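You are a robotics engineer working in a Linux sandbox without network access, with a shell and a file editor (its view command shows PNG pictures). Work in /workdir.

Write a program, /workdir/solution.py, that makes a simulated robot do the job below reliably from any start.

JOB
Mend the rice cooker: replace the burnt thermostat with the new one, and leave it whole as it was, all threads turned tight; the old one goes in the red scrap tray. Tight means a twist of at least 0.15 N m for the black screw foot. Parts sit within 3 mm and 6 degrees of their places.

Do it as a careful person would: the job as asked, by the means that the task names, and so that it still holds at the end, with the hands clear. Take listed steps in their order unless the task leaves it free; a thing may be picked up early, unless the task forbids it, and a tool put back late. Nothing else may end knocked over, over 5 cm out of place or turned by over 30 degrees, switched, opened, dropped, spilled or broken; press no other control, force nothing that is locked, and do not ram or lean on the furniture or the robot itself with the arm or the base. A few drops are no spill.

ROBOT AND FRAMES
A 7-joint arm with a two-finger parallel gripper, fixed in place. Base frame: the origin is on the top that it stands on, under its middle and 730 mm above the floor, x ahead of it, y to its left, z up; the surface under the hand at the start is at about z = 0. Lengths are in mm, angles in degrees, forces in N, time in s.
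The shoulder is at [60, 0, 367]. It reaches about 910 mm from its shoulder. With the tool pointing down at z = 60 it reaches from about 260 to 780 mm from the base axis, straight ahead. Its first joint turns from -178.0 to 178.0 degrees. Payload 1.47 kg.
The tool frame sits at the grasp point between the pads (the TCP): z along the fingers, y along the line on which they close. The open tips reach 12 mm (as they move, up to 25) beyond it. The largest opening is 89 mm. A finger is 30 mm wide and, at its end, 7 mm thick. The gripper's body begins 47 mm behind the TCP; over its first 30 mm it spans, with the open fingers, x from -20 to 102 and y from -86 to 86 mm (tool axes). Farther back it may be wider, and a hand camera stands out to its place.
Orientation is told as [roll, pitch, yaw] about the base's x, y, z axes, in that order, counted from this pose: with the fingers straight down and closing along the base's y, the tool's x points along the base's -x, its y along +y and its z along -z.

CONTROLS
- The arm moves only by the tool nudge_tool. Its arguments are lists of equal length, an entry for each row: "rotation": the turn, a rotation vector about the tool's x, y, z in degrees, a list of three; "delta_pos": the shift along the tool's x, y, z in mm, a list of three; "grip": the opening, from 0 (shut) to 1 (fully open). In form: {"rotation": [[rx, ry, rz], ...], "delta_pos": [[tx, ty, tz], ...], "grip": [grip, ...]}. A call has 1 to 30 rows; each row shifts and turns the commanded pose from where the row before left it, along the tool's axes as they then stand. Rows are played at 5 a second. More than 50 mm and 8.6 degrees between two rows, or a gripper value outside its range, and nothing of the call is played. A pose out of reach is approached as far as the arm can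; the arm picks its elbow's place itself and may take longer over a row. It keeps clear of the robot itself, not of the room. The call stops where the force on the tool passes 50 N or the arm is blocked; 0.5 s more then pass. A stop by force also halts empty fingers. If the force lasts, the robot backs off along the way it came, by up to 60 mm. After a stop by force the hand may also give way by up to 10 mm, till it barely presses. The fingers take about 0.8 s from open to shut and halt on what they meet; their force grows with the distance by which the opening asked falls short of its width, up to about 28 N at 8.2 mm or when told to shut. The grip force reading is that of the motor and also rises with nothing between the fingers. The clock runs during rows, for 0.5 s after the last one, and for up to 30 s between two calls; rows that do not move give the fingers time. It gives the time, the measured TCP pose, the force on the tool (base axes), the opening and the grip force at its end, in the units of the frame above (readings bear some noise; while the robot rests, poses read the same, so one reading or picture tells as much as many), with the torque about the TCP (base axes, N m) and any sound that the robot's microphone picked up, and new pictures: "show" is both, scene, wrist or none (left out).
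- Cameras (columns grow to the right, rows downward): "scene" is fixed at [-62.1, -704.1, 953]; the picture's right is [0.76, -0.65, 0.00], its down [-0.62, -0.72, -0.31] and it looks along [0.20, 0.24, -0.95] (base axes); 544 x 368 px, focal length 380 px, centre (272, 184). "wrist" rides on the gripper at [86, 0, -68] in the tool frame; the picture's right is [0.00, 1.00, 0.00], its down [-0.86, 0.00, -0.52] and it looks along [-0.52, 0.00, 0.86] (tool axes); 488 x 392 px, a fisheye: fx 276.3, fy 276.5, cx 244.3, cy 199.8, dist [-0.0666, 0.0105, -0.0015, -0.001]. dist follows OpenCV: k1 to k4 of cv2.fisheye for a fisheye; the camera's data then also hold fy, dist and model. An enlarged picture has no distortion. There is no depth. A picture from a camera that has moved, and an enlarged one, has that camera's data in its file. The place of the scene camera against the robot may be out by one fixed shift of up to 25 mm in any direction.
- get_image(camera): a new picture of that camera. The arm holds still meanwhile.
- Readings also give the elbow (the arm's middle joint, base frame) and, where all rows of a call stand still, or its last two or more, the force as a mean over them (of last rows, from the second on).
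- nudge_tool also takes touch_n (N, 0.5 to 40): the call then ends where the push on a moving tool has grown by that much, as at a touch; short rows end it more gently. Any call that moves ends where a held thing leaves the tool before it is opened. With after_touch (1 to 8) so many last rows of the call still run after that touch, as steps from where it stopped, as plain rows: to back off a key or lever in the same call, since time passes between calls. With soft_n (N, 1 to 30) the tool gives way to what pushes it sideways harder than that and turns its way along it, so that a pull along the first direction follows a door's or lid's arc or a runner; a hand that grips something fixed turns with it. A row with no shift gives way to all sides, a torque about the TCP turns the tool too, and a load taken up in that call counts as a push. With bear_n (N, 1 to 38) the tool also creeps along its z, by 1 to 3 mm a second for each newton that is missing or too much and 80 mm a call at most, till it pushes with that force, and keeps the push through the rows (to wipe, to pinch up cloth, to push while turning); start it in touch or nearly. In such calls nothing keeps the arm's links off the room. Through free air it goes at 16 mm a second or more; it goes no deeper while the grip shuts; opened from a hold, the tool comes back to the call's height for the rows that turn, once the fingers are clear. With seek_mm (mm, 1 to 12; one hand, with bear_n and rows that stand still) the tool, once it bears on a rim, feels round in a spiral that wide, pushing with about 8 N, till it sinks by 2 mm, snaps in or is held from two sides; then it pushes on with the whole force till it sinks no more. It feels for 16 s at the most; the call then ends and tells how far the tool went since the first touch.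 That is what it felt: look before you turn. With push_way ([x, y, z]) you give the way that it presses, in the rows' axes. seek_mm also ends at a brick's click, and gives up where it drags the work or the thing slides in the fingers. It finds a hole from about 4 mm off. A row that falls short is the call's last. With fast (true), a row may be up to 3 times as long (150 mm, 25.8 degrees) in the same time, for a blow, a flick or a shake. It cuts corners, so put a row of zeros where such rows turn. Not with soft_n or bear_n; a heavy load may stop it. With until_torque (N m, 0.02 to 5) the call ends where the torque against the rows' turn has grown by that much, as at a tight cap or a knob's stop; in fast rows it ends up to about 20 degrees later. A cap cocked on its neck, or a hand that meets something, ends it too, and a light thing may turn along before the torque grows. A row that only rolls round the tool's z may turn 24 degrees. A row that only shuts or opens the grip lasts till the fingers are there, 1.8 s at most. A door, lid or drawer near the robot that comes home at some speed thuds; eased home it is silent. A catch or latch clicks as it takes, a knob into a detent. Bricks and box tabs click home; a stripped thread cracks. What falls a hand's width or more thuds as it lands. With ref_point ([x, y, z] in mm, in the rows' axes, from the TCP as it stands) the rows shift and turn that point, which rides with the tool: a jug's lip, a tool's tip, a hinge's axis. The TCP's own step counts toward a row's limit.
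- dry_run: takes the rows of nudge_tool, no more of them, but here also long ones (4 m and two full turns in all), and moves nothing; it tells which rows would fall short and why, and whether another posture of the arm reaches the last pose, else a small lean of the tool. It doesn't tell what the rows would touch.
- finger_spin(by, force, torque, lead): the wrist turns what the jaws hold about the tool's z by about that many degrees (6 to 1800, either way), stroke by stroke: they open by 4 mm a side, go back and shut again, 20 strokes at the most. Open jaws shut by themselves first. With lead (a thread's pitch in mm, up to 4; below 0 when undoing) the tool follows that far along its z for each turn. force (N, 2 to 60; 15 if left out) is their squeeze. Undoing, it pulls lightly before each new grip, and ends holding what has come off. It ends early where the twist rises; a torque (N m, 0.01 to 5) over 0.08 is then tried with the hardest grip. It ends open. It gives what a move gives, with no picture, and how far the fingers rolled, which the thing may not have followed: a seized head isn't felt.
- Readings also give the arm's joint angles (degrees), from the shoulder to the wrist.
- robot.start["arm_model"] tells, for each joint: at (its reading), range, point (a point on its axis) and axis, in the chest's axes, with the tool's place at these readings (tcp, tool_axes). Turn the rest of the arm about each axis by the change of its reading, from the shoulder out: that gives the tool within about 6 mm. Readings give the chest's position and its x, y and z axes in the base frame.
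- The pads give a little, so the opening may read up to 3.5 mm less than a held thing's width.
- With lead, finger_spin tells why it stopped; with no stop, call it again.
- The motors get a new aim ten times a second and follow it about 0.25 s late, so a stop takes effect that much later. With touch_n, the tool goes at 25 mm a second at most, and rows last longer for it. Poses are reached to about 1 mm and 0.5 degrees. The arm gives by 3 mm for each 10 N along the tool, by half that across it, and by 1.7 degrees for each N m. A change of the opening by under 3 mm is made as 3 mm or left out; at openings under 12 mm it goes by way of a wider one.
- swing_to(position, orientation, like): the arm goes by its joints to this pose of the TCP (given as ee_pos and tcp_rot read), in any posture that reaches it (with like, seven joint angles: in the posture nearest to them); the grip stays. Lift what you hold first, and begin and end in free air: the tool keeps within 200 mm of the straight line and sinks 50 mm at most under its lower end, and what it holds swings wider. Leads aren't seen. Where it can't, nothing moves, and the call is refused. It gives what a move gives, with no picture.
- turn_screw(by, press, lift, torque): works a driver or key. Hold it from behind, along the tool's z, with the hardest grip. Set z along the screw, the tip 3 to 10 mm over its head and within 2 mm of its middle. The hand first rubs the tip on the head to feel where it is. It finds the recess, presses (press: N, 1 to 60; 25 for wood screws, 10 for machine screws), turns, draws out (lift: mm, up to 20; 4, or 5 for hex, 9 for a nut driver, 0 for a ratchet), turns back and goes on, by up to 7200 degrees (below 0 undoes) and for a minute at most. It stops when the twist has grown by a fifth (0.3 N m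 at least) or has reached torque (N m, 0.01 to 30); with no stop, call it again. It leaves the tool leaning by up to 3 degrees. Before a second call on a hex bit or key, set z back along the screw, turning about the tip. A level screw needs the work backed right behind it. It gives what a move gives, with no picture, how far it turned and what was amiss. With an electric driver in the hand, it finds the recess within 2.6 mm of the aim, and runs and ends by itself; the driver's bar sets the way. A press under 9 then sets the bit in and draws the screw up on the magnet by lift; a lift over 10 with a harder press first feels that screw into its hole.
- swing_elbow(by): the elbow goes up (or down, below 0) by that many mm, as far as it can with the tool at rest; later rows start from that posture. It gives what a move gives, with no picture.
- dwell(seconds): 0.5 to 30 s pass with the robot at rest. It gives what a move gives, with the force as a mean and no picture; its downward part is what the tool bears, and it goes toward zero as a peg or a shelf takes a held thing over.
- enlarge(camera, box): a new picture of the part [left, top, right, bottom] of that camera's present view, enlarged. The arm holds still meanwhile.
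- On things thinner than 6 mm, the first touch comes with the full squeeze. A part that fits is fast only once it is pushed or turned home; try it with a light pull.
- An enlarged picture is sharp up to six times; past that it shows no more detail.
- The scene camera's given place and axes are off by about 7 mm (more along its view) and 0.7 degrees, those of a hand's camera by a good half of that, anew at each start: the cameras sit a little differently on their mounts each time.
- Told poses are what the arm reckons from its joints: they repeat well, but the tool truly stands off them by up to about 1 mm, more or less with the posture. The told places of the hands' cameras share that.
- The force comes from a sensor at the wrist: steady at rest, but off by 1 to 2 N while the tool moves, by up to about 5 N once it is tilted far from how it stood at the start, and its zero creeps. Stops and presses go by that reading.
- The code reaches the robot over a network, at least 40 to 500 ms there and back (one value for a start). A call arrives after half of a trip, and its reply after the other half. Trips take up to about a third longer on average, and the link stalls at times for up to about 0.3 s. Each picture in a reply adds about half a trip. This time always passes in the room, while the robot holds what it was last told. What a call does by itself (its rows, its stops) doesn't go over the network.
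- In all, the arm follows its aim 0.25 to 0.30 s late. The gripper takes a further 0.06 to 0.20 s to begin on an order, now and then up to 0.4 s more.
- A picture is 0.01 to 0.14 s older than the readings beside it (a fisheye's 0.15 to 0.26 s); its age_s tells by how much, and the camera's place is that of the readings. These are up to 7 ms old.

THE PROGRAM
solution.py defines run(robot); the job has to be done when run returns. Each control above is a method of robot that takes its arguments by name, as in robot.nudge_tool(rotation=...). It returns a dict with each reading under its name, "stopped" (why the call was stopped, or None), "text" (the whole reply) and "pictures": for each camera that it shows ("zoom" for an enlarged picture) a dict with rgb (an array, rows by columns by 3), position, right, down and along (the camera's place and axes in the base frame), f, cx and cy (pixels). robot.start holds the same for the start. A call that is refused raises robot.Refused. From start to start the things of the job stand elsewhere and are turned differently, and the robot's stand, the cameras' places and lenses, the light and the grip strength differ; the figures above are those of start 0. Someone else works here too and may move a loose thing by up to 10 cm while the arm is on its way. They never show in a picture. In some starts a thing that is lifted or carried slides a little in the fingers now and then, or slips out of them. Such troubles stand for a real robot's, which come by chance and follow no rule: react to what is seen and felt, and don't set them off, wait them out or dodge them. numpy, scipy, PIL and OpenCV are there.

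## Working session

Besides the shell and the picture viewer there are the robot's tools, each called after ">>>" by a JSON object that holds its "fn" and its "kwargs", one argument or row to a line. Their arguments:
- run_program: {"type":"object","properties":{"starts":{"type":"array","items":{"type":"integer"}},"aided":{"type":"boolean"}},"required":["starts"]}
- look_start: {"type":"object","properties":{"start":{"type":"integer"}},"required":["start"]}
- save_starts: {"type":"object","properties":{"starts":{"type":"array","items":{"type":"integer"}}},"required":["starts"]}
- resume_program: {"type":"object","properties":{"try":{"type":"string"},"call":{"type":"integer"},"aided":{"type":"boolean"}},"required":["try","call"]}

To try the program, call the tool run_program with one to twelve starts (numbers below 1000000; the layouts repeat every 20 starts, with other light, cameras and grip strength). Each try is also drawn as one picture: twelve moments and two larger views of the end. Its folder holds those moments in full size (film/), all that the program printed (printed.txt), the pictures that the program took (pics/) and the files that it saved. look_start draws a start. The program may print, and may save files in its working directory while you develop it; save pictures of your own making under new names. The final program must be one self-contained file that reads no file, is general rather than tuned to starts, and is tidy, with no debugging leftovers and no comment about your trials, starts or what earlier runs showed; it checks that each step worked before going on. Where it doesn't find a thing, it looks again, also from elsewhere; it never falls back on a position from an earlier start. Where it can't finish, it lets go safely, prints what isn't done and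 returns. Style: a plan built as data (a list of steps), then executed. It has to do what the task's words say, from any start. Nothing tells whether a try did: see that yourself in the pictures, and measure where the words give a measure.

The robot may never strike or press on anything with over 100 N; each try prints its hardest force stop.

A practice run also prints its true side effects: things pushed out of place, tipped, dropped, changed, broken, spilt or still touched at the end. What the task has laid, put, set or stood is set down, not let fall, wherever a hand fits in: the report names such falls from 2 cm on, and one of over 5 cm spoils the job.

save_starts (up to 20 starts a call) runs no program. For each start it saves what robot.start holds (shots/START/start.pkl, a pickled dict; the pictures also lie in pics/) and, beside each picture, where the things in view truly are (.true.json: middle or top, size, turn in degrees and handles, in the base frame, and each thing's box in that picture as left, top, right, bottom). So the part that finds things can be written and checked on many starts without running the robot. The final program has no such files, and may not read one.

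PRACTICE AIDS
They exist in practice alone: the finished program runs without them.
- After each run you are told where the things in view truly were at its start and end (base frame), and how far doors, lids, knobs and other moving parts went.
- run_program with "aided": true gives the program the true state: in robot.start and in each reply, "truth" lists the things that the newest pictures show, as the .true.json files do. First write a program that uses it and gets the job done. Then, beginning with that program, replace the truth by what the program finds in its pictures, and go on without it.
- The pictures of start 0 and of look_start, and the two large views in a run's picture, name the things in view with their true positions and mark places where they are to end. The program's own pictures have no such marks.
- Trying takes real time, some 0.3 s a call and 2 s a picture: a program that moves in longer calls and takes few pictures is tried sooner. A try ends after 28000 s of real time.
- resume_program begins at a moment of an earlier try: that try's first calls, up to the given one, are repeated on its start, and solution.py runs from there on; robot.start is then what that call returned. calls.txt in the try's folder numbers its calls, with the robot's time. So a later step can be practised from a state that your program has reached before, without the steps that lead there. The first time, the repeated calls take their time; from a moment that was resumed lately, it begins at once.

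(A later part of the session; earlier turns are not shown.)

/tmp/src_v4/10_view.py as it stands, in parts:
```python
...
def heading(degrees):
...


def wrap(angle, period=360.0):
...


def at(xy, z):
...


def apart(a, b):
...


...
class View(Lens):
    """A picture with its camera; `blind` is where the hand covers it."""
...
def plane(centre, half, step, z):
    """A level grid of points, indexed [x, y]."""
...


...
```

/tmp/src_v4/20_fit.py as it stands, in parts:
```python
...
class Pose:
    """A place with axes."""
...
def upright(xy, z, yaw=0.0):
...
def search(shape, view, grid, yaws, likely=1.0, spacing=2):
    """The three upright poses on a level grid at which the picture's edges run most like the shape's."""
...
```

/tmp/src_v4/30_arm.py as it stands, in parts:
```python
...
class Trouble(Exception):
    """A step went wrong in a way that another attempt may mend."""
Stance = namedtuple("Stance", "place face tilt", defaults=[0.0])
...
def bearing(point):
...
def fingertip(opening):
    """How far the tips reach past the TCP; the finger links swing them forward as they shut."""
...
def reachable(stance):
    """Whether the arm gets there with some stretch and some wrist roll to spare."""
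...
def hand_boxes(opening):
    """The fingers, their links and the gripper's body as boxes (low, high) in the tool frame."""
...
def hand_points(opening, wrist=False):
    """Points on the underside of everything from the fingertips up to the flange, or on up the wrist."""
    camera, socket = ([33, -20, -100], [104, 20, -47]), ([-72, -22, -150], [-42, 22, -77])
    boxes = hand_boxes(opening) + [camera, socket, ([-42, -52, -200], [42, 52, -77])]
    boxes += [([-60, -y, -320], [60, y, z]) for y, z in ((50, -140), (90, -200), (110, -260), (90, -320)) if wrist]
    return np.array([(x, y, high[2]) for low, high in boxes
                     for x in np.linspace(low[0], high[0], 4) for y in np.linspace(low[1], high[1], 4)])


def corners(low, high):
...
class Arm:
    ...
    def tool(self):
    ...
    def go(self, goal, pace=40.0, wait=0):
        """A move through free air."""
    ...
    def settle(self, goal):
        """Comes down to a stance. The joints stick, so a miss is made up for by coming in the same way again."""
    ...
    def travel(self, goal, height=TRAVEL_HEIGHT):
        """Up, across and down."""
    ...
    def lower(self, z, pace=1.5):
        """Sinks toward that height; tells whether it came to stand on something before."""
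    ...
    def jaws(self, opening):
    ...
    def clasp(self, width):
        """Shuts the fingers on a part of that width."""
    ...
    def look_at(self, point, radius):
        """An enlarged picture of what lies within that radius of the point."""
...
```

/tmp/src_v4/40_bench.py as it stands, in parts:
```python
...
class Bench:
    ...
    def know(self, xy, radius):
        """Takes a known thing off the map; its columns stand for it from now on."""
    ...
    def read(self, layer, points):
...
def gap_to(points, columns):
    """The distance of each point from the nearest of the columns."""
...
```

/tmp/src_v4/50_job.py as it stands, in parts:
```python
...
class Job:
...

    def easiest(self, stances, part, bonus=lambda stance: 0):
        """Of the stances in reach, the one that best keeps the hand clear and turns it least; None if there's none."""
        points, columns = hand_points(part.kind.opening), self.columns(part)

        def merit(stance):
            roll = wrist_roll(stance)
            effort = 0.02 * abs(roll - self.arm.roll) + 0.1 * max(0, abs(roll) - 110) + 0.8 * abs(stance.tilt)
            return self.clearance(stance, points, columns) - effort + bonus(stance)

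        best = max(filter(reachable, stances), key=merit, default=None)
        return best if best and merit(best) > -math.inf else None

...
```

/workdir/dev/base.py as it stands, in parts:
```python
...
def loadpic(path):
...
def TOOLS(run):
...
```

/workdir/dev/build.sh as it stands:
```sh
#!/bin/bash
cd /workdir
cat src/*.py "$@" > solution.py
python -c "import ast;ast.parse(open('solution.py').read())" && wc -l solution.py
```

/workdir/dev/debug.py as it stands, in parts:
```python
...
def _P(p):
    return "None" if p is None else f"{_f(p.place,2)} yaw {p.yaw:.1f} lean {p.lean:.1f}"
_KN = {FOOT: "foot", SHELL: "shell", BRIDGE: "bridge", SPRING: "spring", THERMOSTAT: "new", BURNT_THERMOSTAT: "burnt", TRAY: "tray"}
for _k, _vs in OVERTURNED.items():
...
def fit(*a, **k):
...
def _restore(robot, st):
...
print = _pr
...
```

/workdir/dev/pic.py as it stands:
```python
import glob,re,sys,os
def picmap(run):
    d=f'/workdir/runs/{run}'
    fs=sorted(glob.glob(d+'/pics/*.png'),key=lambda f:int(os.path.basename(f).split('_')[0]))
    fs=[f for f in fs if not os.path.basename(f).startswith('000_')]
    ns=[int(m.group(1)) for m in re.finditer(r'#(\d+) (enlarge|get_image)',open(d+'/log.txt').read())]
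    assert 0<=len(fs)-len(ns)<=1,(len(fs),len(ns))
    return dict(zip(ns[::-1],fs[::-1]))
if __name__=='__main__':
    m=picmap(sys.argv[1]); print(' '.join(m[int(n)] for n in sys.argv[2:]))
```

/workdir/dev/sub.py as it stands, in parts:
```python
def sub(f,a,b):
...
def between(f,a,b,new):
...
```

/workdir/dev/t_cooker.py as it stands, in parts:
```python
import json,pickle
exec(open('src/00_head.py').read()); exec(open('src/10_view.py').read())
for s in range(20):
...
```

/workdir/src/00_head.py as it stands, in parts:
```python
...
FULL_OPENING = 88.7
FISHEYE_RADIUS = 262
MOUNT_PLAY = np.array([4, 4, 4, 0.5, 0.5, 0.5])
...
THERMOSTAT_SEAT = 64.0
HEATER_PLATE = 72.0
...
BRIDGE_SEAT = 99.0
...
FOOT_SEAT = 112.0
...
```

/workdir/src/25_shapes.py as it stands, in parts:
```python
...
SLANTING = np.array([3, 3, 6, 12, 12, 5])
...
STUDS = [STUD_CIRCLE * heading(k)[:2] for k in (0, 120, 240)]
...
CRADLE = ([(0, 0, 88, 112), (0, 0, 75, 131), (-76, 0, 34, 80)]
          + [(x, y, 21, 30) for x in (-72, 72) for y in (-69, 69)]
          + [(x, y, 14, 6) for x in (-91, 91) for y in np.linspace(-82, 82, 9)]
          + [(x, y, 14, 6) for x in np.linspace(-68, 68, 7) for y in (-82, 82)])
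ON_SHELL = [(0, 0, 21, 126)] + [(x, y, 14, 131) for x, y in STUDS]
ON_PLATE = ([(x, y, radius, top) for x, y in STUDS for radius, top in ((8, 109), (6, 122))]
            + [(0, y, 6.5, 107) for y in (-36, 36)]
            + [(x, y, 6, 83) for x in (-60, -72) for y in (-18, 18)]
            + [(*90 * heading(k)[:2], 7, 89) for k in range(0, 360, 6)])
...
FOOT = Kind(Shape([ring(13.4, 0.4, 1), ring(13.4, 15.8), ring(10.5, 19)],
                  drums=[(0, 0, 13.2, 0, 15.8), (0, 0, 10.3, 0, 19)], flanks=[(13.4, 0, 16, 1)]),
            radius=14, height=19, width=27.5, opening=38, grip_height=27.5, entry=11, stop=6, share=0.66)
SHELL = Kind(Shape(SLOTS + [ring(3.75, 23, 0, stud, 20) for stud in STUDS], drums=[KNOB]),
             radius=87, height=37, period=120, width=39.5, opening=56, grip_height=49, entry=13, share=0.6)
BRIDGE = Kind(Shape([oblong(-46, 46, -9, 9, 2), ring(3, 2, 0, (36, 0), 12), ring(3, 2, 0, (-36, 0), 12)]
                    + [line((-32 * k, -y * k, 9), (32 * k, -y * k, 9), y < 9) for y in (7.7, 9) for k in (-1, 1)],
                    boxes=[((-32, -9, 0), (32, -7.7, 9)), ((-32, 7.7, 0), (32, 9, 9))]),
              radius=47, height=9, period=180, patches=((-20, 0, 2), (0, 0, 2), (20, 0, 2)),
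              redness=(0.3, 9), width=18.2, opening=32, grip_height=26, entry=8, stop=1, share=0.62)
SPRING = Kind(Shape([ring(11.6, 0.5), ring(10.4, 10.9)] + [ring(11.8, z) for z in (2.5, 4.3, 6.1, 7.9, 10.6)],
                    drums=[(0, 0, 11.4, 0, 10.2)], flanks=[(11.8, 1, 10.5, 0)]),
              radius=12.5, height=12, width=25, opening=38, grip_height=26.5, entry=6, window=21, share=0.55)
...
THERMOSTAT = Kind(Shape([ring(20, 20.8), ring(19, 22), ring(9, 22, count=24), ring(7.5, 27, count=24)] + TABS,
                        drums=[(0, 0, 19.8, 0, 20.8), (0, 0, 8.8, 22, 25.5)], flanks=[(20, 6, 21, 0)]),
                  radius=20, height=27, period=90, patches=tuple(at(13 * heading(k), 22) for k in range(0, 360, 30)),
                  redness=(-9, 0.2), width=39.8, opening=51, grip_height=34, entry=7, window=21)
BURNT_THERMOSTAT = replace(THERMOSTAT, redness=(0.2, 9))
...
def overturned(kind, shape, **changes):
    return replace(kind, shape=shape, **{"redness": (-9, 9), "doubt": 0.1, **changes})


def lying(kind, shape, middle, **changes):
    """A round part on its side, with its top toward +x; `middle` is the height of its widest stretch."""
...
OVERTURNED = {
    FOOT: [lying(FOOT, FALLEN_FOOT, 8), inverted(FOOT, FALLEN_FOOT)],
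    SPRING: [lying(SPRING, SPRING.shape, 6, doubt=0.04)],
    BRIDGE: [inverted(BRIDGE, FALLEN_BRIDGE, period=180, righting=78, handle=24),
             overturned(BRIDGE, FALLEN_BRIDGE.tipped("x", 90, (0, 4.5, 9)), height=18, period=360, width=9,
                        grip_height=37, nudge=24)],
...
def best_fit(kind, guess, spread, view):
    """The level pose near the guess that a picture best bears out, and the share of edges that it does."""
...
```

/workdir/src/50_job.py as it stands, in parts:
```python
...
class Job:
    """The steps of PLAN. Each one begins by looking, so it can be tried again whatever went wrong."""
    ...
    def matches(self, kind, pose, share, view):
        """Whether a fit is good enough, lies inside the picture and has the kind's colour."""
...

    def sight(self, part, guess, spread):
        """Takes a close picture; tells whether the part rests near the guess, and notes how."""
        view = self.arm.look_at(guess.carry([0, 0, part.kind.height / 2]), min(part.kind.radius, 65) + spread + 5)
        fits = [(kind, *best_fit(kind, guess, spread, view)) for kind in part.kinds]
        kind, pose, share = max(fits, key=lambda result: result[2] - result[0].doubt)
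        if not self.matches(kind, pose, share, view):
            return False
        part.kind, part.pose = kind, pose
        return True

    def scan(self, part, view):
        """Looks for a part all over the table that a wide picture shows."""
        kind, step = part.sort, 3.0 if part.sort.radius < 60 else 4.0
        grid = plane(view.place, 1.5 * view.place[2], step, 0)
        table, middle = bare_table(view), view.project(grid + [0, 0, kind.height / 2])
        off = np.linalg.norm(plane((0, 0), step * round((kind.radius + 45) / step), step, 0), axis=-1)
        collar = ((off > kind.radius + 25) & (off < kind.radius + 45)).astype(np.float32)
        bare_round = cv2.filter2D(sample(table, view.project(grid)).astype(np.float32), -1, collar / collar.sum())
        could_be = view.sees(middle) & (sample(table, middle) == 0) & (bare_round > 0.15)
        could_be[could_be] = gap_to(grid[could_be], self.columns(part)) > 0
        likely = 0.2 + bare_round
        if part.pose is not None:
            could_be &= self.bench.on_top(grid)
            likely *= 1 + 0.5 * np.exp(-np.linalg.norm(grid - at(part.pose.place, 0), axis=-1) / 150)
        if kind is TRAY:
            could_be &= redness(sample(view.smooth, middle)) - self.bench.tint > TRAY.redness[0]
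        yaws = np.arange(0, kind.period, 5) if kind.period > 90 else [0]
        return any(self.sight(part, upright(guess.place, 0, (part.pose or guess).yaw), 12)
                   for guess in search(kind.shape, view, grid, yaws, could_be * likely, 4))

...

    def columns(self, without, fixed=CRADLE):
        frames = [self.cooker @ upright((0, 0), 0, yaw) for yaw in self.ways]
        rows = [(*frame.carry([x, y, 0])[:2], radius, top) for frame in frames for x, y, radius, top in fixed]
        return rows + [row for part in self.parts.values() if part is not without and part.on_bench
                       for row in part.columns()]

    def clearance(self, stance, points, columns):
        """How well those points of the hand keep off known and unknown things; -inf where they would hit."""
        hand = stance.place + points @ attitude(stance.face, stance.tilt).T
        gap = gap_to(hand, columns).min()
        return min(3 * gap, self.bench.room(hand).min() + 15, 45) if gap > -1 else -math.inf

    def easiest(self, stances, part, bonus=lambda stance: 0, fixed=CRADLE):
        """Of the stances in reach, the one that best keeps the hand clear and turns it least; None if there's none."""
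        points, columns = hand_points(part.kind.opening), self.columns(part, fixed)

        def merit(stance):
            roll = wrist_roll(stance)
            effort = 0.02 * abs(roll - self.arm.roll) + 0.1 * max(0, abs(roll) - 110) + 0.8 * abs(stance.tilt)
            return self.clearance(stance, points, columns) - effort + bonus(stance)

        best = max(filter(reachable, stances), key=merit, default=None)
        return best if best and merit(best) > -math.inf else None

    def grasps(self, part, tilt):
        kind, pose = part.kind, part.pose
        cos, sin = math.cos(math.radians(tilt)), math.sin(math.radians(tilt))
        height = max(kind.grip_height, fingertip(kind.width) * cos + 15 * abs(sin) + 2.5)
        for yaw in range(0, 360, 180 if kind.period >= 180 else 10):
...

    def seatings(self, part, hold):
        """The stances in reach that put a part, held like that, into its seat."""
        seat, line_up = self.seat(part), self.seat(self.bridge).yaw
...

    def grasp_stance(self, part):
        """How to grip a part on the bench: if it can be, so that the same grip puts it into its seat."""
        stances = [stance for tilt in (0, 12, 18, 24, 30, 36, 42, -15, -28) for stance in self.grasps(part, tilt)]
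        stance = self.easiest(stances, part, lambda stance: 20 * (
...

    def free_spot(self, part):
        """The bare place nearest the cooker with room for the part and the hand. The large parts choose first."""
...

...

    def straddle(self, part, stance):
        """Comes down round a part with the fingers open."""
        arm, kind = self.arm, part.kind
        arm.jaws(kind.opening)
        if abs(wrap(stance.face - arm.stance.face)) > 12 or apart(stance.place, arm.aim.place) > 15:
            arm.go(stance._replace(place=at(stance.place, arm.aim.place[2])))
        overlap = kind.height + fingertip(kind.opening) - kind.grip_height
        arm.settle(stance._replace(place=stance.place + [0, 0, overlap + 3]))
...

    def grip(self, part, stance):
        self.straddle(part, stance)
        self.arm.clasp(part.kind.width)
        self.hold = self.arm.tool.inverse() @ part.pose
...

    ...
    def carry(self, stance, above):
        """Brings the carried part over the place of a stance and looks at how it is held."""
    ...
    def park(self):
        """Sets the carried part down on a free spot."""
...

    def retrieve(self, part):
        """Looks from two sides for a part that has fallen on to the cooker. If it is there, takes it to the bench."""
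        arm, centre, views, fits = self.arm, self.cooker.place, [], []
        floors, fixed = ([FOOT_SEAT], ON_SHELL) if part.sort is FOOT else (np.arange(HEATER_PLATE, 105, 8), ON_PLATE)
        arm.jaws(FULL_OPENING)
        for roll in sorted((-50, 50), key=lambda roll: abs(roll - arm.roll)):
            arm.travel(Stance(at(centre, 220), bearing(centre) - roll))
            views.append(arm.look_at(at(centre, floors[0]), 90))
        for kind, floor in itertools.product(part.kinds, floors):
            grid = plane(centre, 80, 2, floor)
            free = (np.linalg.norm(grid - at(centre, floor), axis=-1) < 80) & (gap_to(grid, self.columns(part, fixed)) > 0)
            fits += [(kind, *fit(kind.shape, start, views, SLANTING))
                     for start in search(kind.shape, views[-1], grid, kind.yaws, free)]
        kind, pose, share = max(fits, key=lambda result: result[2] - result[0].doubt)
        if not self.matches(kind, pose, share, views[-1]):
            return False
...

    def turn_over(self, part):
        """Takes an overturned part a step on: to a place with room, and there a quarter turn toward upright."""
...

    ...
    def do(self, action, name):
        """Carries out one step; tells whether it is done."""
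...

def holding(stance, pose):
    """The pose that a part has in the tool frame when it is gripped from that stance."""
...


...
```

View /tmp/m.png

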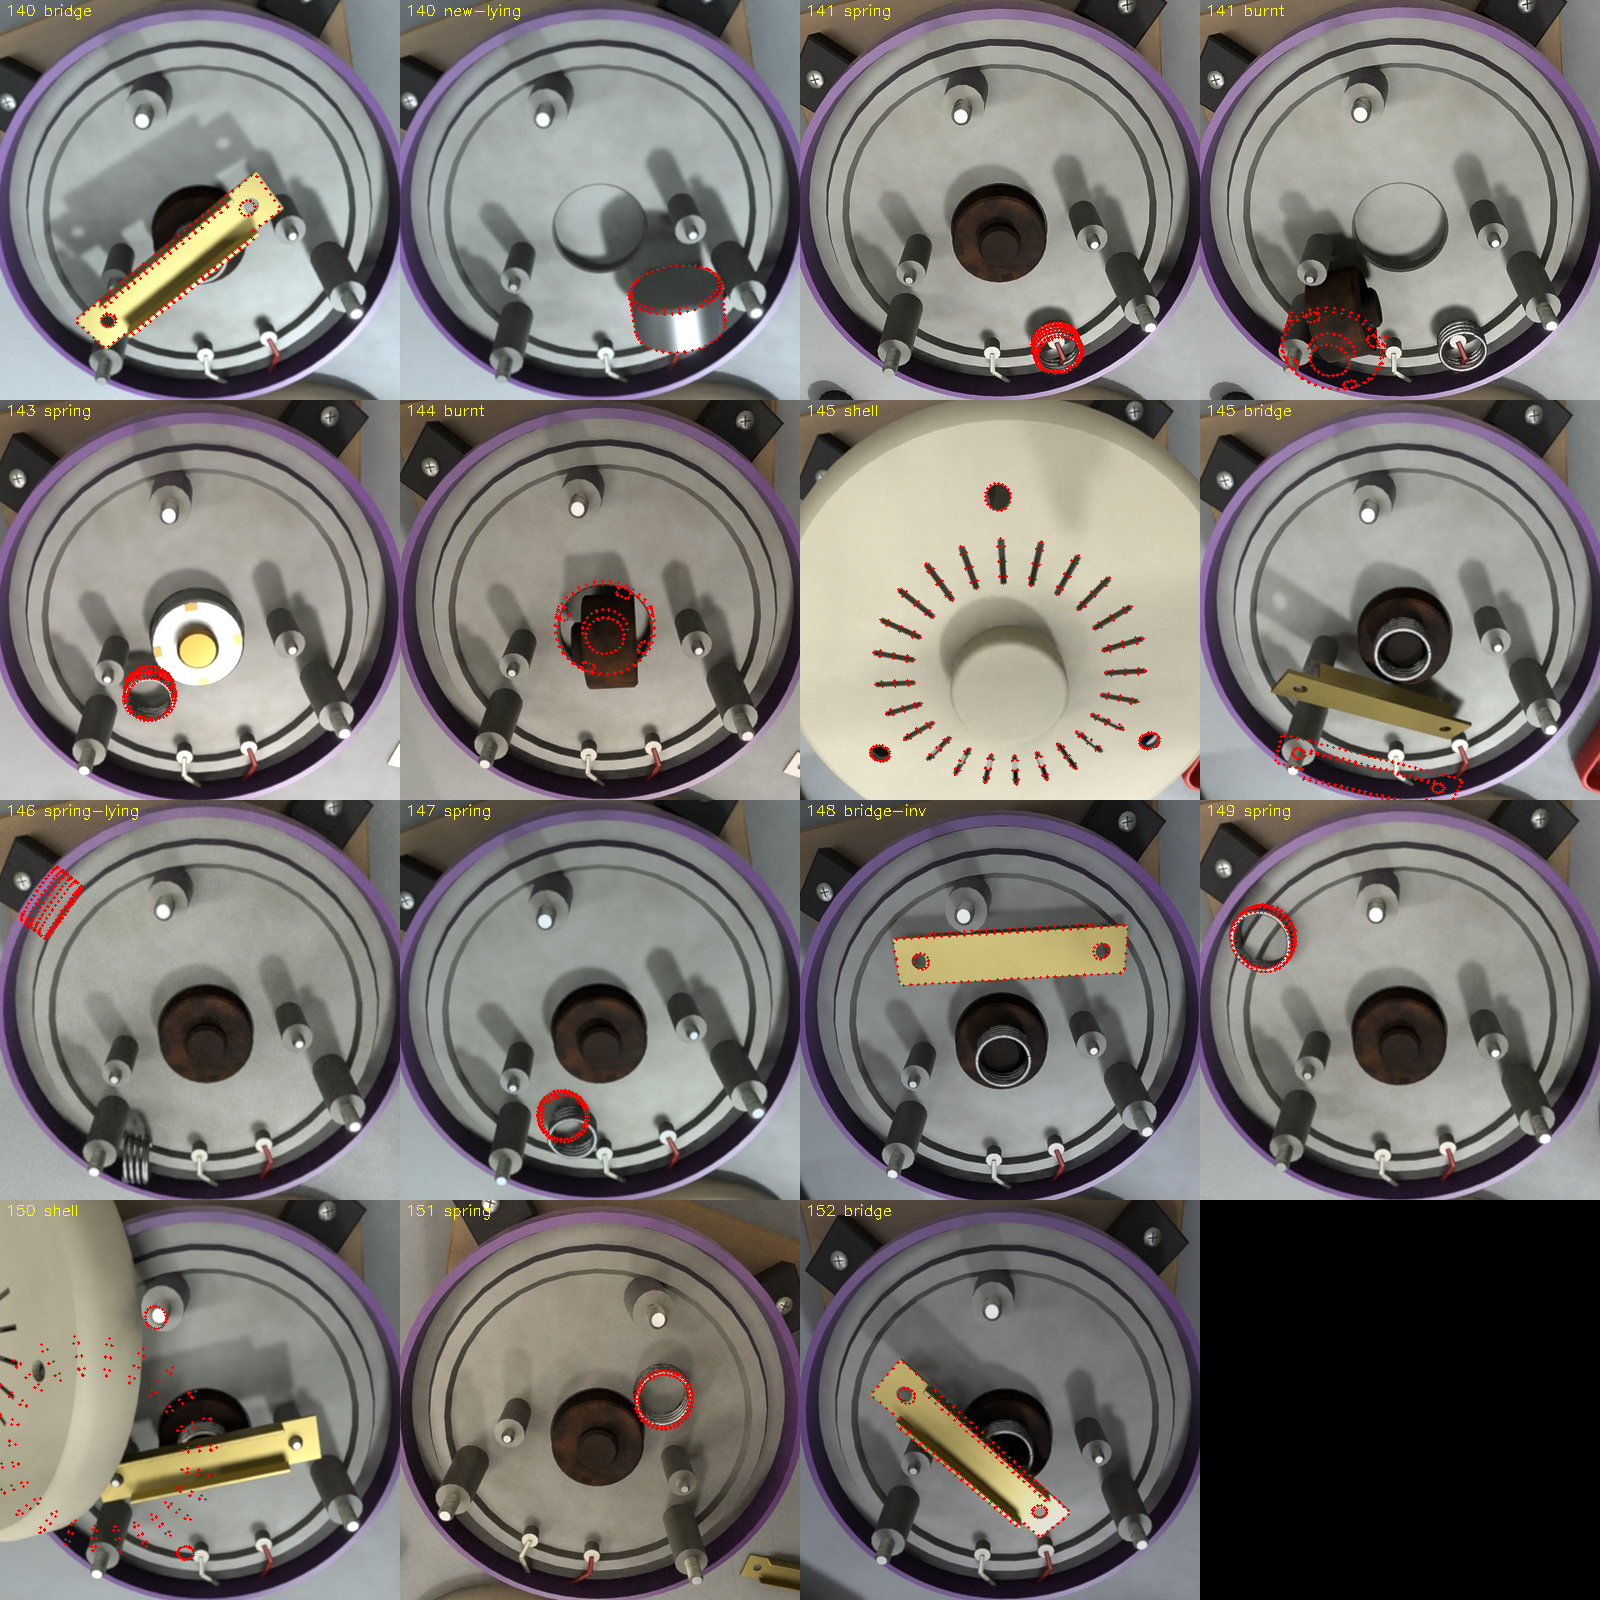

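```bash
cd /workdir && for r in 141 145 146; do grep -hE "SEE (sight|retrieve|in_cooker) (spring|bridge).* ok|^!!" runs/026_start$r/log.txt | cut -c1-150 | head -12 | tail -8; echo; done; grep -E "^!!|SEE (sight|retrieve) .* ok|TURNPL" runs/026_start143/log.txt | sed -n '3,20p' | cut -c1-170
```

```text
  SEE in_cooker spring #301 share 0.87 red 0.25 ok [480.06 216.95 85.72] yaw 179.6 lean 0.4 TRUE [480.0, 217.0, 92.0] z0 86.0 yaw 0.0 tilt 0
!! DROP spring [-22 -3]
!! take_off spring: it slipped out of the fingers
  SEE retrieve spring #323 share 0.60 red 0.08 ok [494.88 152.60 72.66] yaw 1.6 lean 5.8 TRUE [495.0, 153.0, 78.0] z0 72.0 yaw 53.0 tilt 180
!! take_off spring: it has fallen where the hand can't get at it
  SEE retrieve spring #335 share 0.56 red 0.08 ok [495.07 152.75 72.78] yaw 1.8 lean 5.9 TRUE [495.0, 153.0, 78.0] z0 72.0 yaw 53.0 tilt 180
!! take_off spring: it has fallen where the hand can't get at it
  SEE sight spring #389 share 0.56 red 0.01 ok [327.82 69.91 0.00] yaw 1.8 lean 0.0 TRUE [495.0, 153.0, 78.0] z0 72.0 yaw 53.0 tilt 180

  SEE in_cooker bridge #292 share 0.88 red 0.55 ok [217.49 -280.87 99.43] yaw 90.1 lean 0.5 TRUE [217.0, -280.0, 103.0] z0 99.0 yaw -90.0 tilt 0
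!! DROP bridge [-22 22]
!! take_off bridge: it slipped out of the fingers
  SEE sight bridge-side #345 share 0.68 red 0.06 ok [118.80 -461.64 0.00] yaw 58.7 lean 0.0 TRUE [195.0, -264.0, 90.0] z0 68.0 yaw -130.0 tilt 148
  SEE in_cooker spring #348 share 0.81 red 0.22 ok [218.12 -279.59 84.92] yaw 90.2 lean 1.1 TRUE [218.0, -279.0, 92.0] z0 86.0 yaw -94.0 tilt 0
!! take_off spring: the fingers met something on the way down
  SEE in_cooker spring #362 share 0.87 red 0.26 ok [218.19 -279.12 85.39] yaw 90.1 lean 2.3 TRUE [218.0, -279.0, 92.0] z0 86.0 yaw -94.0 tilt 0
!! take_off spring: the fingers met something on the way down

!! DROP spring [-44 16]
!! take_off spring: it slipped out of the fingers
  SEE sight spring-lying #384 share 0.57 red 0.06 ok [241.43 -266.12 0.00] yaw 75.9 lean 0.0 TRUE [214.0, -335.0, 84.0] z0 67.0 yaw 164.0 tilt 90
!! DROP new [0 0]
!! put_in new thermostat: it slipped out of the fingers
!! put_in spring: the hand can't get at it
!! put_in spring: the hand can't get at it
!! put_in spring: the hand can't get at it

!! scrap burnt thermostat: it slipped out of the fingers
  SEE sight tray #316 share 0.78 red 0.88 ok [708.98 -262.89 0.00] yaw 172.3 lean 0.0 TRUE [710.0, -263.0, 4.0] z0 0 yaw 173.0 tilt None
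  SEE retrieve new-inv #326 share 0.82 red 0.39 ok [467.39 -132.51 66.78] yaw 2.9 lean 1.7 TRUE [468.0, -133.0, 86.0] z0 72.0 yaw -8.0 tilt 0
!! scrap burnt thermostat: it slipped out of the fingers
  SEE sight tray #343 share 0.78 red 0.90 ok [708.57 -262.76 0.00] yaw 172.2 lean 0.0 TRUE [710.0, -263.0, 4.0] z0 0 yaw 173.0 tilt None
  SEE sight new-lying #357 share 0.78 red 0.43 ok [384.56 -359.19 0.00] yaw -72.4 lean 0.0 TRUE [385.0, -362.0, 20.0] z0 -2.0 yaw 18.0 tilt 90
!! scrap burnt thermostat: the hand can't get at it
  SEE sight shell #364 share 0.84 red 0.15 ok [315.48 -283.04 0.00] yaw 10.0 lean 0.0 TRUE [316.0, -284.0, 19.0] z0 0.0 yaw -80.0 tilt 0
  SEE sight tray #380 share 0.97 red 0.92 ok [709.97 -263.02 0.00] yaw 172.2 lean 0.0 TRUE [710.0, -263.0, 4.0] z0 0 yaw 173.0 tilt None
  SEE sight new-lying #385 share 0.80 red 0.26 ok [390.49 -357.48 0.00] yaw 109.1 lean 0.0 TRUE [391.0, -361.0, 20.0] z0 -6.0 yaw 19.0 tilt 90
  SEE sight tray #393 share 0.97 red 0.96 ok [709.72 -263.14 0.00] yaw 172.2 lean 0.0 TRUE [710.0, -263.0, 4.0] z0 0 yaw 173.0 tilt None
  SEE sight tray #404 share 0.89 red 0.83 ok [710.06 -262.64 0.00] yaw 172.2 lean 0.0 TRUE [710.0, -263.0, 4.0] z0 0 yaw 173.0 tilt None
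  SEE sight new-lying #405 share 0.62 red 0.63 ok [710.00 -264.35 4.00] yaw -97.9 lean 0.0 TRUE [710.0, -267.0, 24.0] z0 -2.0 yaw -7.0 tilt 90
  SEE sight new #412 share 0.94 red -0.01 ok [579.16 -287.56 0.00] yaw 42.1 lean 0.0 TRUE [579.0, -288.0, 14.0] z0 0.0 yaw 42.0 tilt 0
  SEE sight spring #438 share 0.82 red 0.00 ok [581.41 -362.10 0.00] yaw 109.8 lean 0.0 TRUE [582.0, -364.0, 6.0] z0 0.0 yaw -70.0 tilt 0
!! DROP spring [-36 14]
!! put_in spring: it slipped out of the fingers
  SEE retrieve spring #463 share 0.60 red 0.08 ok [457.96 -112.33 71.84] yaw 2.1 lean 3.2 TRUE [458.0, -113.0, 78.0] z0 72.0 yaw -34.0 tilt 180
```

```bash
cd /workdir && cat > dev/fallen.py <<'E'
exec(open('/workdir/dev/base.py').read())
import re,time
KN={"foot":FOOT,"shell":SHELL,"bridge":BRIDGE,"spring":SPRING,"new":THERMOSTAT,"burnt":BURNT_THERMOSTAT}
for k in list(KN)[:5]:
    for v in OVERTURNED.get(KN[k],()): KN[k+("-side" if v.nudge else "-lying" if v.period==360 else "-inv")]=v
NK={v:k for k,v in KN.items()}
class R: start=pickle.load(open('/workdir/shots/0/start.pkl','rb'))
def fallen_cases(pattern='02[56]*'):
  for d in sorted(glob.glob('/workdir/runs/'+pattern)):
    run=d.split('/')[-1]; F=pickle.load(open(d+'/fits.pkl','rb')); pm=picmap(run); L=open(d+'/log.txt').read(); T=TOOLS(run)
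    S=pickle.load(open(d+'/states.pkl','rb')); last=None
    for m in re.finditer(r"> retrieve \['(.*?)'\]",L):
        ns=[int(x) for x in re.findall(r'#(\d+) enlarge',L[m.end():])[:2]]; f=next(f for f in F if f['n']==ns[1]); name=m[1]
        C=Pose(*f['cooker']); key={'bridge':'bridge','shell':'shell','foot 1':'foot','foot 2':'foot','foot 3':'foot'}.get(name,name)
        ts=[t for t in f['truth'] or [] if key in t['name'] and 'centre' in t and apart(t['centre'],C.place)<90]
        if name==last or (f['truth'] and not ts) or key=='foot': continue
        last=name
        job=Job(R); job.cooker=C; st=[s for s in S if s['n']<=ns[0]][-1]; job.ways=st['ways']; job.bench.tint=st['tint']; job.bench.know(C.place,400)
        for k,(kn,pose,seat) in st['parts'].items():
            p=job.parts[k]; p.pose=pose and Pose(*pose); p.seat=seat and Pose(*seat)
        views=[View(loadpic(pm[n]),f['mount'],[T[n].carry(corners(*b)) for b in hand_boxes(88)]) for n in ns]
        yield run[-3:],job,job.parts[name],views,(ts[0] if ts else None),f
E
cat > /tmp/a.py <<'E'
exec(open('/workdir/dev/fallen.py').read())
for run,job,part,views,t,f in fallen_cases():
    if part.sort is SHELL: continue
    t0=time.time(); fits=[]; c=job.cooker.place
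    for kind,floor in itertools.product(part.kinds,(64,72,81,90,99)):
        grid=plane(c,80,2,floor); free=np.linalg.norm(grid-at(c,floor),axis=-1)<(80 if floor>64 else 8)
        for vi,v in enumerate(views):
          for start in search(kind.shape,v,grid,kind.yaws,free):
            for nm,fr in (('L',[3,3,1,1,1,4]),('S',SLANTING)):
                fits.append((kind,*fit(kind.shape,start,views,np.array(fr)),nm+str(vi),floor))
    fits.sort(key=lambda r:-r[2]); print(run,NK[part.sort],t and (t['centre'],t['tilt']),round(time.time()-t0))
    seen=[]
    for k,p,s,nm,fl in fits:
        if any(k is k2 and nm[0]==n2 and np.linalg.norm(p.place-p2.place)<4 for k2,p2,n2 in seen): continue
        seen.append((k,p,nm[0])); print('    ',NK[k],nm,fl,round(s,2),p.place.round(0),round(p.lean))
        if len(seen)>2: break
E
python /tmp/a.py
```

```text
126 burnt ([245.0, -402.0, 86.0], 0) 16
     new-inv S0 72 0.71 [ 246. -401.   66.] 1
     burnt L0 72 0.7 [ 246. -401.   72.] 0
     burnt S0 72 0.7 [ 246. -401.   72.] 1
140 bridge ([218.0, -371.0, 105.0], 9) 45
     bridge S1 99 0.64 [ 218. -371.  100.] 8
     bridge L1 99 0.56 [ 218. -371.   99.] 6
     bridge-inv S0 99 0.5 [ 218. -371.   98.] 4
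140 new ([177.0, -404.0, 92.0], 90) 16
     new-lying S1 72 0.7 [ 180. -405.   72.] 2
     new-lying L1 72 0.68 [ 180. -404.   72.] 0
     new-inv S0 64 0.41 [ 213. -387.   61.] 3
141 spring ([495.0, 153.0, 78.0], 180) 10
     spring S0 72 0.61 [495. 154.  72.] 6
     spring L0 72 0.59 [495. 154.  72.] 1
     spring L0 81 0.59 [497. 154.  76.] 2
141 burnt ([451.0, 191.0, 92.0], 90) 17
     new-lying L0 72 0.77 [448. 192.  72.] 0
     new-lying S0 72 0.76 [448. 192.  72.] 1
     new-lying S0 81 0.47 [453. 192.  81.] 2
143 burnt ([468.0, -133.0, 86.0], 0) 16
     new-inv S1 72 0.82 [ 467. -133.   67.] 2
     new-inv L1 72 0.81 [ 468. -133.   67.] 1
     burnt S0 72 0.79 [ 468. -133.   72.] 0
143 spring ([458.0, -113.0, 78.0], 180) 10
     spring S0 81 0.6 [ 458. -113.   74.] 2
     spring L1 72 0.59 [ 458. -113.   72.] 1
     spring S1 81 0.55 [ 461. -111.   78.] 6
144 burnt ([267.0, -330.0, 84.0], 91) 17
     new-lying S0 64 0.73 [ 267. -332.   64.] 2
     new-lying L0 64 0.71 [ 266. -332.   64.] 0
     new-lying L0 72 0.44 [ 266. -333.   68.] 0
145 bridge ([195.0, -264.0, 90.0], 148) 46
     bridge-inv S0 72 0.41 [ 196. -246.   68.] 14
     bridge-side S1 90 0.41 [ 199. -269.   91.] 4
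     bridge-inv S0 81 0.4 [ 195. -253.   82.] 12
146 spring ([214.0, -335.0, 84.0], 90) 9
     spring-lying S0 72 0.37 [ 307. -448.   76.] 3
     spring S0 72 0.37 [ 271. -373.   73.] 20
     spring S0 90 0.36 [ 267. -378.   91.] 18
147 spring ([173.0, -353.0, 78.0], 0) 10
     spring S0 72 0.59 [ 174. -353.   72.] 2
     spring L0 72 0.58 [ 174. -353.   72.] 0
     spring S0 81 0.54 [ 173. -351.   82.] 20
148 bridge None 47
     bridge-inv S0 72 0.85 [ 254. -291.   72.] 0
     bridge-inv L1 72 0.85 [ 254. -291.   72.] 0
     bridge L0 72 0.52 [ 255. -287.   72.] 1
149 spring ([316.0, -283.0, 78.0], 0) 10
     spring S1 81 0.62 [ 316. -283.   76.] 6
     spring L1 72 0.55 [ 317. -283.   73.] 1
     spring L1 81 0.55 [ 317. -284.   77.] 1
151 spring ([597.0, 181.0, 78.0], 0) 10
     spring S1 72 0.65 [595. 182.  73.] 16
     spring L1 72 0.56 [598. 182.  73.] 1
     spring S1 81 0.48 [601. 182.  81.] 4
152 bridge ([345.0, -35.0, 103.0], 0) 46
     bridge S0 99 0.73 [346. -35.  99.] 0
     bridge L0 99 0.73 [346. -35.  99.] 0
     bridge-inv S1 90 0.66 [344. -35.  94.] 14
```

```bash
cd /workdir && cat > /tmp/e.py <<'E'
exec(open('/workdir/dev/sub.py').read())
between('25_shapes.py','ON_PLATE = (','\nSLOTS =','''ON_PLATE = ([(x, y, radius, top) for x, y in STUDS for radius, top in ((7.5, 109), (4, 122))]
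            + [(0, y, radius, top) for y in (-36, 36) for radius, top in ((5.8, 99), (3, 107))]
            + [(*90 * heading(k)[:2], 7, 89) for k in range(0, 360, 5)])
''')
sub('25_shapes.py','''    return replace(kind, shape=shape, **{"redness": (-9, 9), "doubt": 0.1, **changes})''',
'''    redness = kind.redness if kind is BRIDGE else (-9, 9)
    return replace(kind, shape=shape, **{"redness": redness, "doubt": 0.1, **changes})''')
sub('25_shapes.py','''lying(SPRING, SPRING.shape, 6, doubt=0.04)''','''lying(SPRING, SPRING.shape, 6, doubt=0.04, share=0.62)''')
sub('30_arm.py','''for x in np.linspace(low[0], high[0], 4) for y''','''for x in np.linspace(low[0], high[0], 7) for y''')
between('50_job.py','    def retrieve(self, part):','    def turn_over','''    def retrieve(self, part):
        """Takes a part that has fallen on to the cooker out to the bench; tells whether it was there."""
        arm, views = self.arm, []
        arm.jaws(FULL_OPENING)
        for roll in sorted((-50, 50), key=lambda roll: abs(roll - arm.roll)):
            arm.travel(Stance(at(self.cooker.place, 220), bearing(self.cooker.place) - roll))
            views.append(arm.look_at(self.cooker.place, 90))
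        if not self.sight_fallen(part, views):
            return False
        self.grip(part, *self.cramped_grasp(part))
        self.carried = part
        self.park()
        return True

''')
sub('50_job.py','''    def scan(self, part, view):''','''    def sight_fallen(self, part, views):
        """Tells whether the views show the part anywhere on the cooker, level or at a slant, and notes how."""
        floors = [FOOT_SEAT] if part.sort is FOOT else [THERMOSTAT_SEAT, *np.linspace(HEATER_PLATE, BRIDGE_SEAT, 4)]
        fits = []
        for kind, floor, view in itertools.product(part.kinds, floors, views):
            grid = plane(self.cooker.place, 80, 2, floor)
            within = np.linalg.norm(grid - at(self.cooker.place, floor), axis=-1) < (80 if floor >= HEATER_PLATE else 8)
            starts = search(kind.shape, view, grid, kind.yaws, within & (gap_to(grid, self.uprights(part)) > 0))
            fits += [(kind, *fit(kind.shape, start, views, SLANTING)) for start in starts]
        return self.note(part, fits, views[-1])

    def scan(self, part, view):''')
between('50_job.py','''        fits = [(kind, *best_fit(kind, guess, spread, view))''','    def sight_fallen','''        fits = [(kind, *best_fit(kind, guess, spread, view)) for kind in part.kinds]
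        return self.note(part, [fit for fit in fits if gap_to(fit[1].place, self.columns(part)) > -4], view)

''')
sub('50_job.py','''    def sight(self, part, guess, spread):''','''    def note(self, part, fits, view):
        """Takes the best of these (kind, pose, share) as how the part rests, if it is good enough."""
        best = max(fits, key=lambda result: result[2] - result[0].doubt, default=None)
        if best is None or not self.matches(*best, view):
            return False
        part.kind, part.pose = best[:2]
        return True

    def sight(self, part, guess, spread):''')
sub('50_job.py','[fit for fit in fits if gap_to(fit[1].place,','[each for each in fits if gap_to(each[1].place,')
between('50_job.py','    def columns(self, without, fixed=CRADLE):','    def clearance','''    def fixed(self, rows):
        """Columns of the cooker in the base frame, for every way round that it may lie."""
        frames = [self.cooker @ upright((0, 0), 0, yaw) for yaw in self.ways]
        return [(*frame.carry([x, y, 0])[:2], radius, top) for frame in frames for x, y, radius, top in rows]

    def columns(self, without):
        """What stands on the bench besides that part."""
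        return self.fixed(CRADLE) + [row for part in self.parts.values() if part is not without and part.on_bench
                                     for row in part.columns()]

    def uprights(self, fallen):
        """What stands round a part that has fallen on to the cooker."""
        return self.fixed({FOOT: ON_SHELL, SPRING: ON_PLATE + STACK[:1], BRIDGE: ON_PLATE + STACK}.get(fallen.sort, ON_PLATE))

''')
sub('25_shapes.py','''
SLOTS =''','''STACK = [(0, 0, 20, 86), (0, 0, 12, 97)]

SLOTS =''')
sub('50_job.py','''bonus=lambda stance: 0, fixed=CRADLE):''','''bonus=lambda stance: 0):''')
sub('50_job.py','''self.columns(part, fixed)
''','''self.columns(part)
''')
sub('50_job.py','''    def free_spot(self, part):''','''    def cramped_grasp(self, part):
        """The stance and opening for a part that lies on the cooker: barely open, and if need be high or off its middle."""
        opening, uprights = part.kind.width + 6, self.uprights(part)
        points, along = hand_points(opening), part.pose.axes[:, 0]
        options = []
        for stance in (stance for tilt in (0, 15, -15) for stance in self.grasps(part, tilt)):
            for lift, aside in itertools.product((0, 4), range(-30, 31, 6) if part.sort is BRIDGE else range(-9, 10, 3)):
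                shift = aside * (along if part.sort is BRIDGE else heading(stance.face)) + [0, 0, lift]
                trial = stance._replace(place=stance.place + shift)
                if reachable(trial):
                    cost = 0.3 * abs(aside) + 0.5 * lift + 0.3 * abs(stance.tilt)
                    options.append((min(self.clearance(trial, points, uprights), 9) - cost, trial))
        merit, stance = max(options, key=lambda option: option[0], default=(-math.inf, None))
        if merit == -math.inf:
            raise Trouble("it has fallen where the hand can't get at it")
        return stance, opening

    def free_spot(self, part):''')
between('50_job.py','    def straddle(self, part, stance):','        self.arm.clasp(part.kind.width)','''    def straddle(self, part, stance, opening=None):
        """Comes down round a part with the fingers open."""
        arm, kind = self.arm, part.kind
        arm.jaws(opening or kind.opening)
        if abs(wrap(stance.face - arm.stance.face)) > 12 or apart(stance.place, arm.aim.place) > 15:
            arm.go(stance._replace(place=at(stance.place, arm.aim.place[2])))
        overlap = kind.height + fingertip(arm.opening) - kind.grip_height
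        arm.settle(stance._replace(place=stance.place + [0, 0, overlap + 3]))
        if arm.lower(stance.place[2], pace=4) and arm.tool.place[2] > stance.place[2] + 2.5:
            raise Trouble("the fingers met something on the way down")

    def grip(self, part, stance, opening=None):
        self.straddle(part, stance, opening)
''')
E
python /tmp/e.py; cat > /tmp/a.py <<'E'
exec(open('/workdir/dev/fallen.py').read())
from multiprocessing import Pool
C=list(fallen_cases())
def one(i):
    run,job,part,views,t,f=C[i]; t0=time.time()
    ok=job.sight_fallen(part,views); s=f"{run} {NK[part.sort]} {t and (t['centre'],t['tilt'])} {ok} {time.time()-t0:.0f}s"
    if ok:
        s+=f" {NK[part.kind]} {part.pose.place.round(0)} lean {part.pose.lean:.0f}"
        try:
            st,op=job.cramped_grasp(part); s+=f" | off {(st.place-part.pose.place).round(0)} tilt {st.tilt} gap {job.clearance(st,hand_points(op),job.uprights(part))/3:.1f}"
        except Trouble as e: s+=' | NO GRIP'
    return s
with Pool(4) as p: print(*p.map(one,range(len(C))),sep='\n')
E
nproc; OMP_NUM_THREADS=1 python /tmp/a.py
```

```text
2
126 burnt ([245.0, -402.0, 86.0], 0) True 34s burnt [ 246. -401.   72.] lean 1 | off [-1.  3. 34.] tilt 0 gap 5.0
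140 bridge ([218.0, -371.0, 105.0], 9) True 94s bridge [ 218. -371.  100.] lean 8 | off [ 0.  0. 27.] tilt 0 gap 2.6
140 new ([177.0, -404.0, 92.0], 90) True 33s new-lying [ 180. -405.   72.] lean 2 | NO GRIP
141 spring ([495.0, 153.0, 78.0], 180) True 17s spring [495. 154.  72.] lean 6 | off [-2.  9. 27.] tilt 0 gap 1.6
141 burnt ([451.0, 191.0, 92.0], 90) True 37s new-lying [448. 192.  72.] lean 1 | NO GRIP
143 burnt ([468.0, -133.0, 86.0], 0) True 35s burnt [ 468. -133.   72.] lean 0 | off [ 0.  0. 34.] tilt 0 gap 4.1
143 spring ([458.0, -113.0, 78.0], 180) True 20s spring [ 458. -113.   74.] lean 2 | NO GRIP
144 burnt ([267.0, -330.0, 84.0], 91) True 35s new-lying [ 267. -332.   64.] lean 2 | off [ 0.  3. 34.] tilt 0 gap 0.4
145 shell ([221.0, -282.0, 120.0], 0) True 21s shell [ 221. -283.  102.] lean 0 | off [ 0.  0. 49.] tilt 0 gap 15.0
145 bridge ([195.0, -264.0, 90.0], 148) False 84s
146 spring ([214.0, -335.0, 84.0], 90) False 17s
147 spring ([173.0, -353.0, 78.0], 0) True 15s spring [ 174. -353.   72.] lean 2 | off [ 0.  0. 31.] tilt 0 gap 1.8
148 bridge None True 73s bridge-inv [ 254. -291.   72.] lean 0 | off [ -3. -24.  27.] tilt 0 gap -0.3
149 spring ([316.0, -283.0, 78.0], 0) True 18s spring [ 316. -283.   76.] lean 6 | off [-7. -6. 27.] tilt 0 gap 1.4
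151 spring ([597.0, 181.0, 78.0], 0) True 19s spring [595. 182.  73.] lean 16 | off [ 6. -7. 27.] tilt 0 gap -0.5
152 bridge ([345.0, -35.0, 103.0], 0) True 58s bridge [346. -35.  99.] lean 0 | off [ -1. -12.  31.] tilt 0 gap 4.2
```

```bash
cd /workdir && cat > /tmp/e.py <<'E'
exec(open('/workdir/dev/sub.py').read())
between('50_job.py','    def cramped_grasp(self, part):','    def free_spot','''    def cramped_grasp(self, part):
        """How to grip a part that lies on the cooker, with the fingers barely open: (stance, width)."""
        kind, uprights, options = part.kind, self.uprights(part), []
        ways = [(0, kind.width)] + [(90, part.sort.height)] * (kind.period == 360 and not kind.nudge)
        asides = range(-30, 31, 6) if part.sort is BRIDGE else range(-9, 10, 3)
        for (across, width), tilt in itertools.product(ways, (0, 15, -15)):
            points = hand_points(width + NARROW_GAP)
            for middle, aside, lift in itertools.product(grasps(kind, part.pose, tilt, across), asides, (0, 4)):
                along = part.pose.axes[:, 0] if part.sort is BRIDGE else heading(middle.face)
                stance = middle._replace(place=middle.place + aside * along + [0, 0, lift])
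                if reachable(stance):
                    awkward = 0.3 * abs(aside) + 0.5 * lift + 0.3 * abs(tilt)
                    options.append((min(self.clearance(stance, points, uprights), 9) - awkward, stance, width))
        merit, stance, width = max(options, key=lambda option: option[0])
        if merit == -math.inf:
            raise Trouble("it has fallen where the hand can't get at it")
        return stance, width

''')
between('50_job.py','    def grasps(self, part, tilt):','    def seatings','')
sub('50_job.py','self.grasps(part, tilt)]','grasps(part.kind, part.pose, tilt)]')
sub('50_job.py','''def holding(stance, pose):''','''def grasps(kind, pose, tilt, across=0):
    """The stances with that tilt from which a part can be gripped."""
    cos, sin = math.cos(math.radians(tilt)), math.sin(math.radians(tilt))
    height = max(kind.grip_height, fingertip(kind.width) * cos + 15 * abs(sin) + 2.5)
    faces = pose.yaw + across + np.arange(0, 360, 180 if kind.period >= 180 else 10)
    return [Stance(pose.place - 12 * sin * heading(face) + [0, 0, height], face, tilt) for face in faces]


def holding(stance, pose):''')
sub('50_job.py','def straddle(self, part, stance, opening=None):','def straddle(self, part, stance):')
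sub('50_job.py','arm.jaws(opening or kind.opening)\n        if abs','arm.jaws(kind.opening)\n        if abs')
sub('50_job.py','fingertip(arm.opening) - kind','fingertip(kind.opening) - kind')
sub('50_job.py','''    def grip(self, part, stance, opening=None):
        self.straddle(part, stance, opening)''','''    def grip(self, part, stance):
        self.straddle(part, stance)''')
sub('50_job.py','''        self.grip(part, *self.cramped_grasp(part))
''','''        stance, width = self.cramped_grasp(part)
        part.kind = replace(part.kind, width=width, opening=width + NARROW_GAP)
        self.grip(part, stance)
''')
sub('00_head.py','FISHEYE_RADIUS','NARROW_GAP = 6.0        # how much wider than a part the fingers open where room is short\nFISHEYE_RADIUS')
s=open('/workdir/dev/debug.py').read()
s=s.replace('_KN = {FOOT','class _D(dict):\n    def __missing__(s, k):\n        return next(v for q, v in s.items() if q.shape is k.shape and q.redness == k.redness)\n_KN = _D({FOOT').replace('TRAY: "tray"}','TRAY: "tray"})')
open('/workdir/dev/debug.py','w').write(s)
E
python /tmp/e.py; cat > /tmp/a.py <<'E'
exec(open('/workdir/dev/fallen.py').read())
for run,job,part,views,t,f in fallen_cases():
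    if run+NK[part.sort] not in ('140new','141burnt','144burnt','143spring'): continue
    ok=job.sight_fallen(part,views); s=f"{run} {NK[part.kind]} {part.pose.place.round(0)} yaw {part.pose.yaw:.0f}"
    try:
        st,w=job.cramped_grasp(part); s+=f" | w {w} off {(st.place-part.pose.place).round(0)} tilt {st.tilt} gap {job.clearance(st,hand_points(w+6),job.uprights(part))/3:.1f}"
    except Trouble as e: s+=' | NO GRIP'
    print(s)
E
OMP_NUM_THREADS=1 python /tmp/a.py
```

```text
140 new-lying [ 180. -405.   72.] yaw 174 | w 27 off [ 0.  0. 34.] tilt 0 gap 1.0
141 new-lying [448. 192.  72.] yaw -179 | NO GRIP
143 spring [ 458. -113.   74.] yaw 1 | NO GRIP
144 new-lying [ 267. -332.   64.] yaw 86 | w 39.8 off [ 0.  3. 34.] tilt 0 gap 0.4
```

```bash
cd /workdir && cat > dev/resume_many.py <<'E'
"""resume_many.py RUN:DROP_INDEX ...: resumes each after that drop's recover; the state is chosen by the robot's time."""
import sys,pickle,base64,zlib,subprocess,re
out={}
for a in sys.argv[1:]:
    run,k=a.split(':'); L=open(f'/workdir/runs/{run}/log.txt').read(); S=pickle.load(open(f'/workdir/runs/{run}/states.pkl','rb'))
    m=list(re.finditer('slipped out',L))[int(k)]; seg=L[m.end():]; seg=seg[:re.search(r' > (take_off|scrap|put_in|clip_on|screw_on)',seg).start()]
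    n,t=re.findall(r'#(\d+) nudge n\d+ t(\d+)',seg)[-1]; out[float(t)]=[s for s in S if s['n']<=int(n)][-1]; print(run,n,t,out[float(t)]['step'])
blob=base64.b64encode(zlib.compress(pickle.dumps(out))).decode()
open('/tmp/extra.py','w').write(f'''
import base64,zlib
ATTEMPTS=3
_ST=_pk.loads(zlib.decompress(base64.b64decode("{blob}")))
def run(robot):
    try:
        st=_ST[min(_ST,key=lambda t:abs(t-robot.start["t"]))]
        job=_restore(robot,st); p=job.parts[st["step"][1]]; p.kind,p.pose=p.sort,upright(job.cooker.place,180)
        print(st["step"],job.do(*st["step"]),_P(p.pose))
    except Exception:
        print(_tb.format_exc()[-900:])
    _pk.dump(_FITS, open("fits.pkl", "wb"))
''')
subprocess.run(['/workdir/dev/build.sh','dev/debug.py','/tmp/extra.py'])
E
python dev/resume_many.py 026_start140:1 026_start144:0 026_start148:1 026_start151:0 026_start152:0 026_start147:0
```

```text
1828 solution.py
026_start140 352 569 ('put_in', 'new thermostat')
026_start144 296 566 ('scrap', 'burnt thermostat')
026_start148 289 504 ('take_off', 'bridge')
026_start151 296 520 ('take_off', 'spring')
026_start152 270 480 ('take_off', 'bridge')
026_start147 282 477 ('take_off', 'spring')
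```

>>> {"fn": "resume_program", "kwargs": {
  "try": "026_start140",
  "call": 352
}}

```text
start 140: the program ran to its end; ended at 747 s after 106 calls; force stops 0; side effects: none; picture: runs/027_start140/film.png
truly, at the start (base frame, mm): new thermostat middle [178.0, -780.0, 14.0], turned -49.0 degrees; cream base shell middle [217.0, -380.0, 107.0], turned -90.0 degrees; black screw foot middle [277.0, -380.0, 121.0], turned -90.0 degrees; black screw foot middle [187.0, -432.0, 121.0], turned -90.0 degrees; black screw foot middle [187.0, -328.0, 121.0], turned -90.0 degrees; scrap tray top [276.0, -610.0, 4.0], turned 0.0 degrees; red scrap tray middle [276.0, -610.0, 13.0], turned 0.0 degrees
truly, at the end (base frame, mm): new thermostat middle [216.0, -380.0, 78.0], turned -89.0 degrees; coil spring middle [57.0, -580.0, 6.0], turned -100.0 degrees; cream base shell middle [-23.0, -380.0, 19.0], turned -121.0 degrees; metal bridge middle [127.0, -560.0, 5.0], turned -80.0 degrees; black screw foot middle [375.0, -261.0, 10.0], turned -74.0 degrees; black screw foot middle [437.0, -221.0, 10.0], turned 76.0 degrees; black screw foot middle [17.0, -520.0, 10.0], turned -36.0 degrees; burnt thermostat middle [275.0, -609.0, 18.0], turned -89.0 degrees; scrap tray top [276.0, -610.0, 4.0], turned 0.0 degrees; red scrap tray middle [276.0, -610.0, 13.0], turned 0.0 degrees; green round capacitor middle [201.0, -102.0, 25.0], turned 90.0 degrees; short white header middle [147.0, -102.0, 18.0], turned -90.0 degrees; black round capacitor middle [309.0, -102.0, 22.0], turned -90.0 degrees; rice cooker leaflet middle [501.0, -554.0, 133.0], turned -95.0 degrees; large yellow transformer middle [363.0, -102.0, 27.0], turned 90.0 degrees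; large brown capacitor middle [255.0, -34.0, 32.0], turned 0.0 degrees
put_in new thermostat: it slipped out of the fingers
('put_in', 'new thermostat') True [216.74 -380.28 63.86] yaw 90.8 lean 0.4
```

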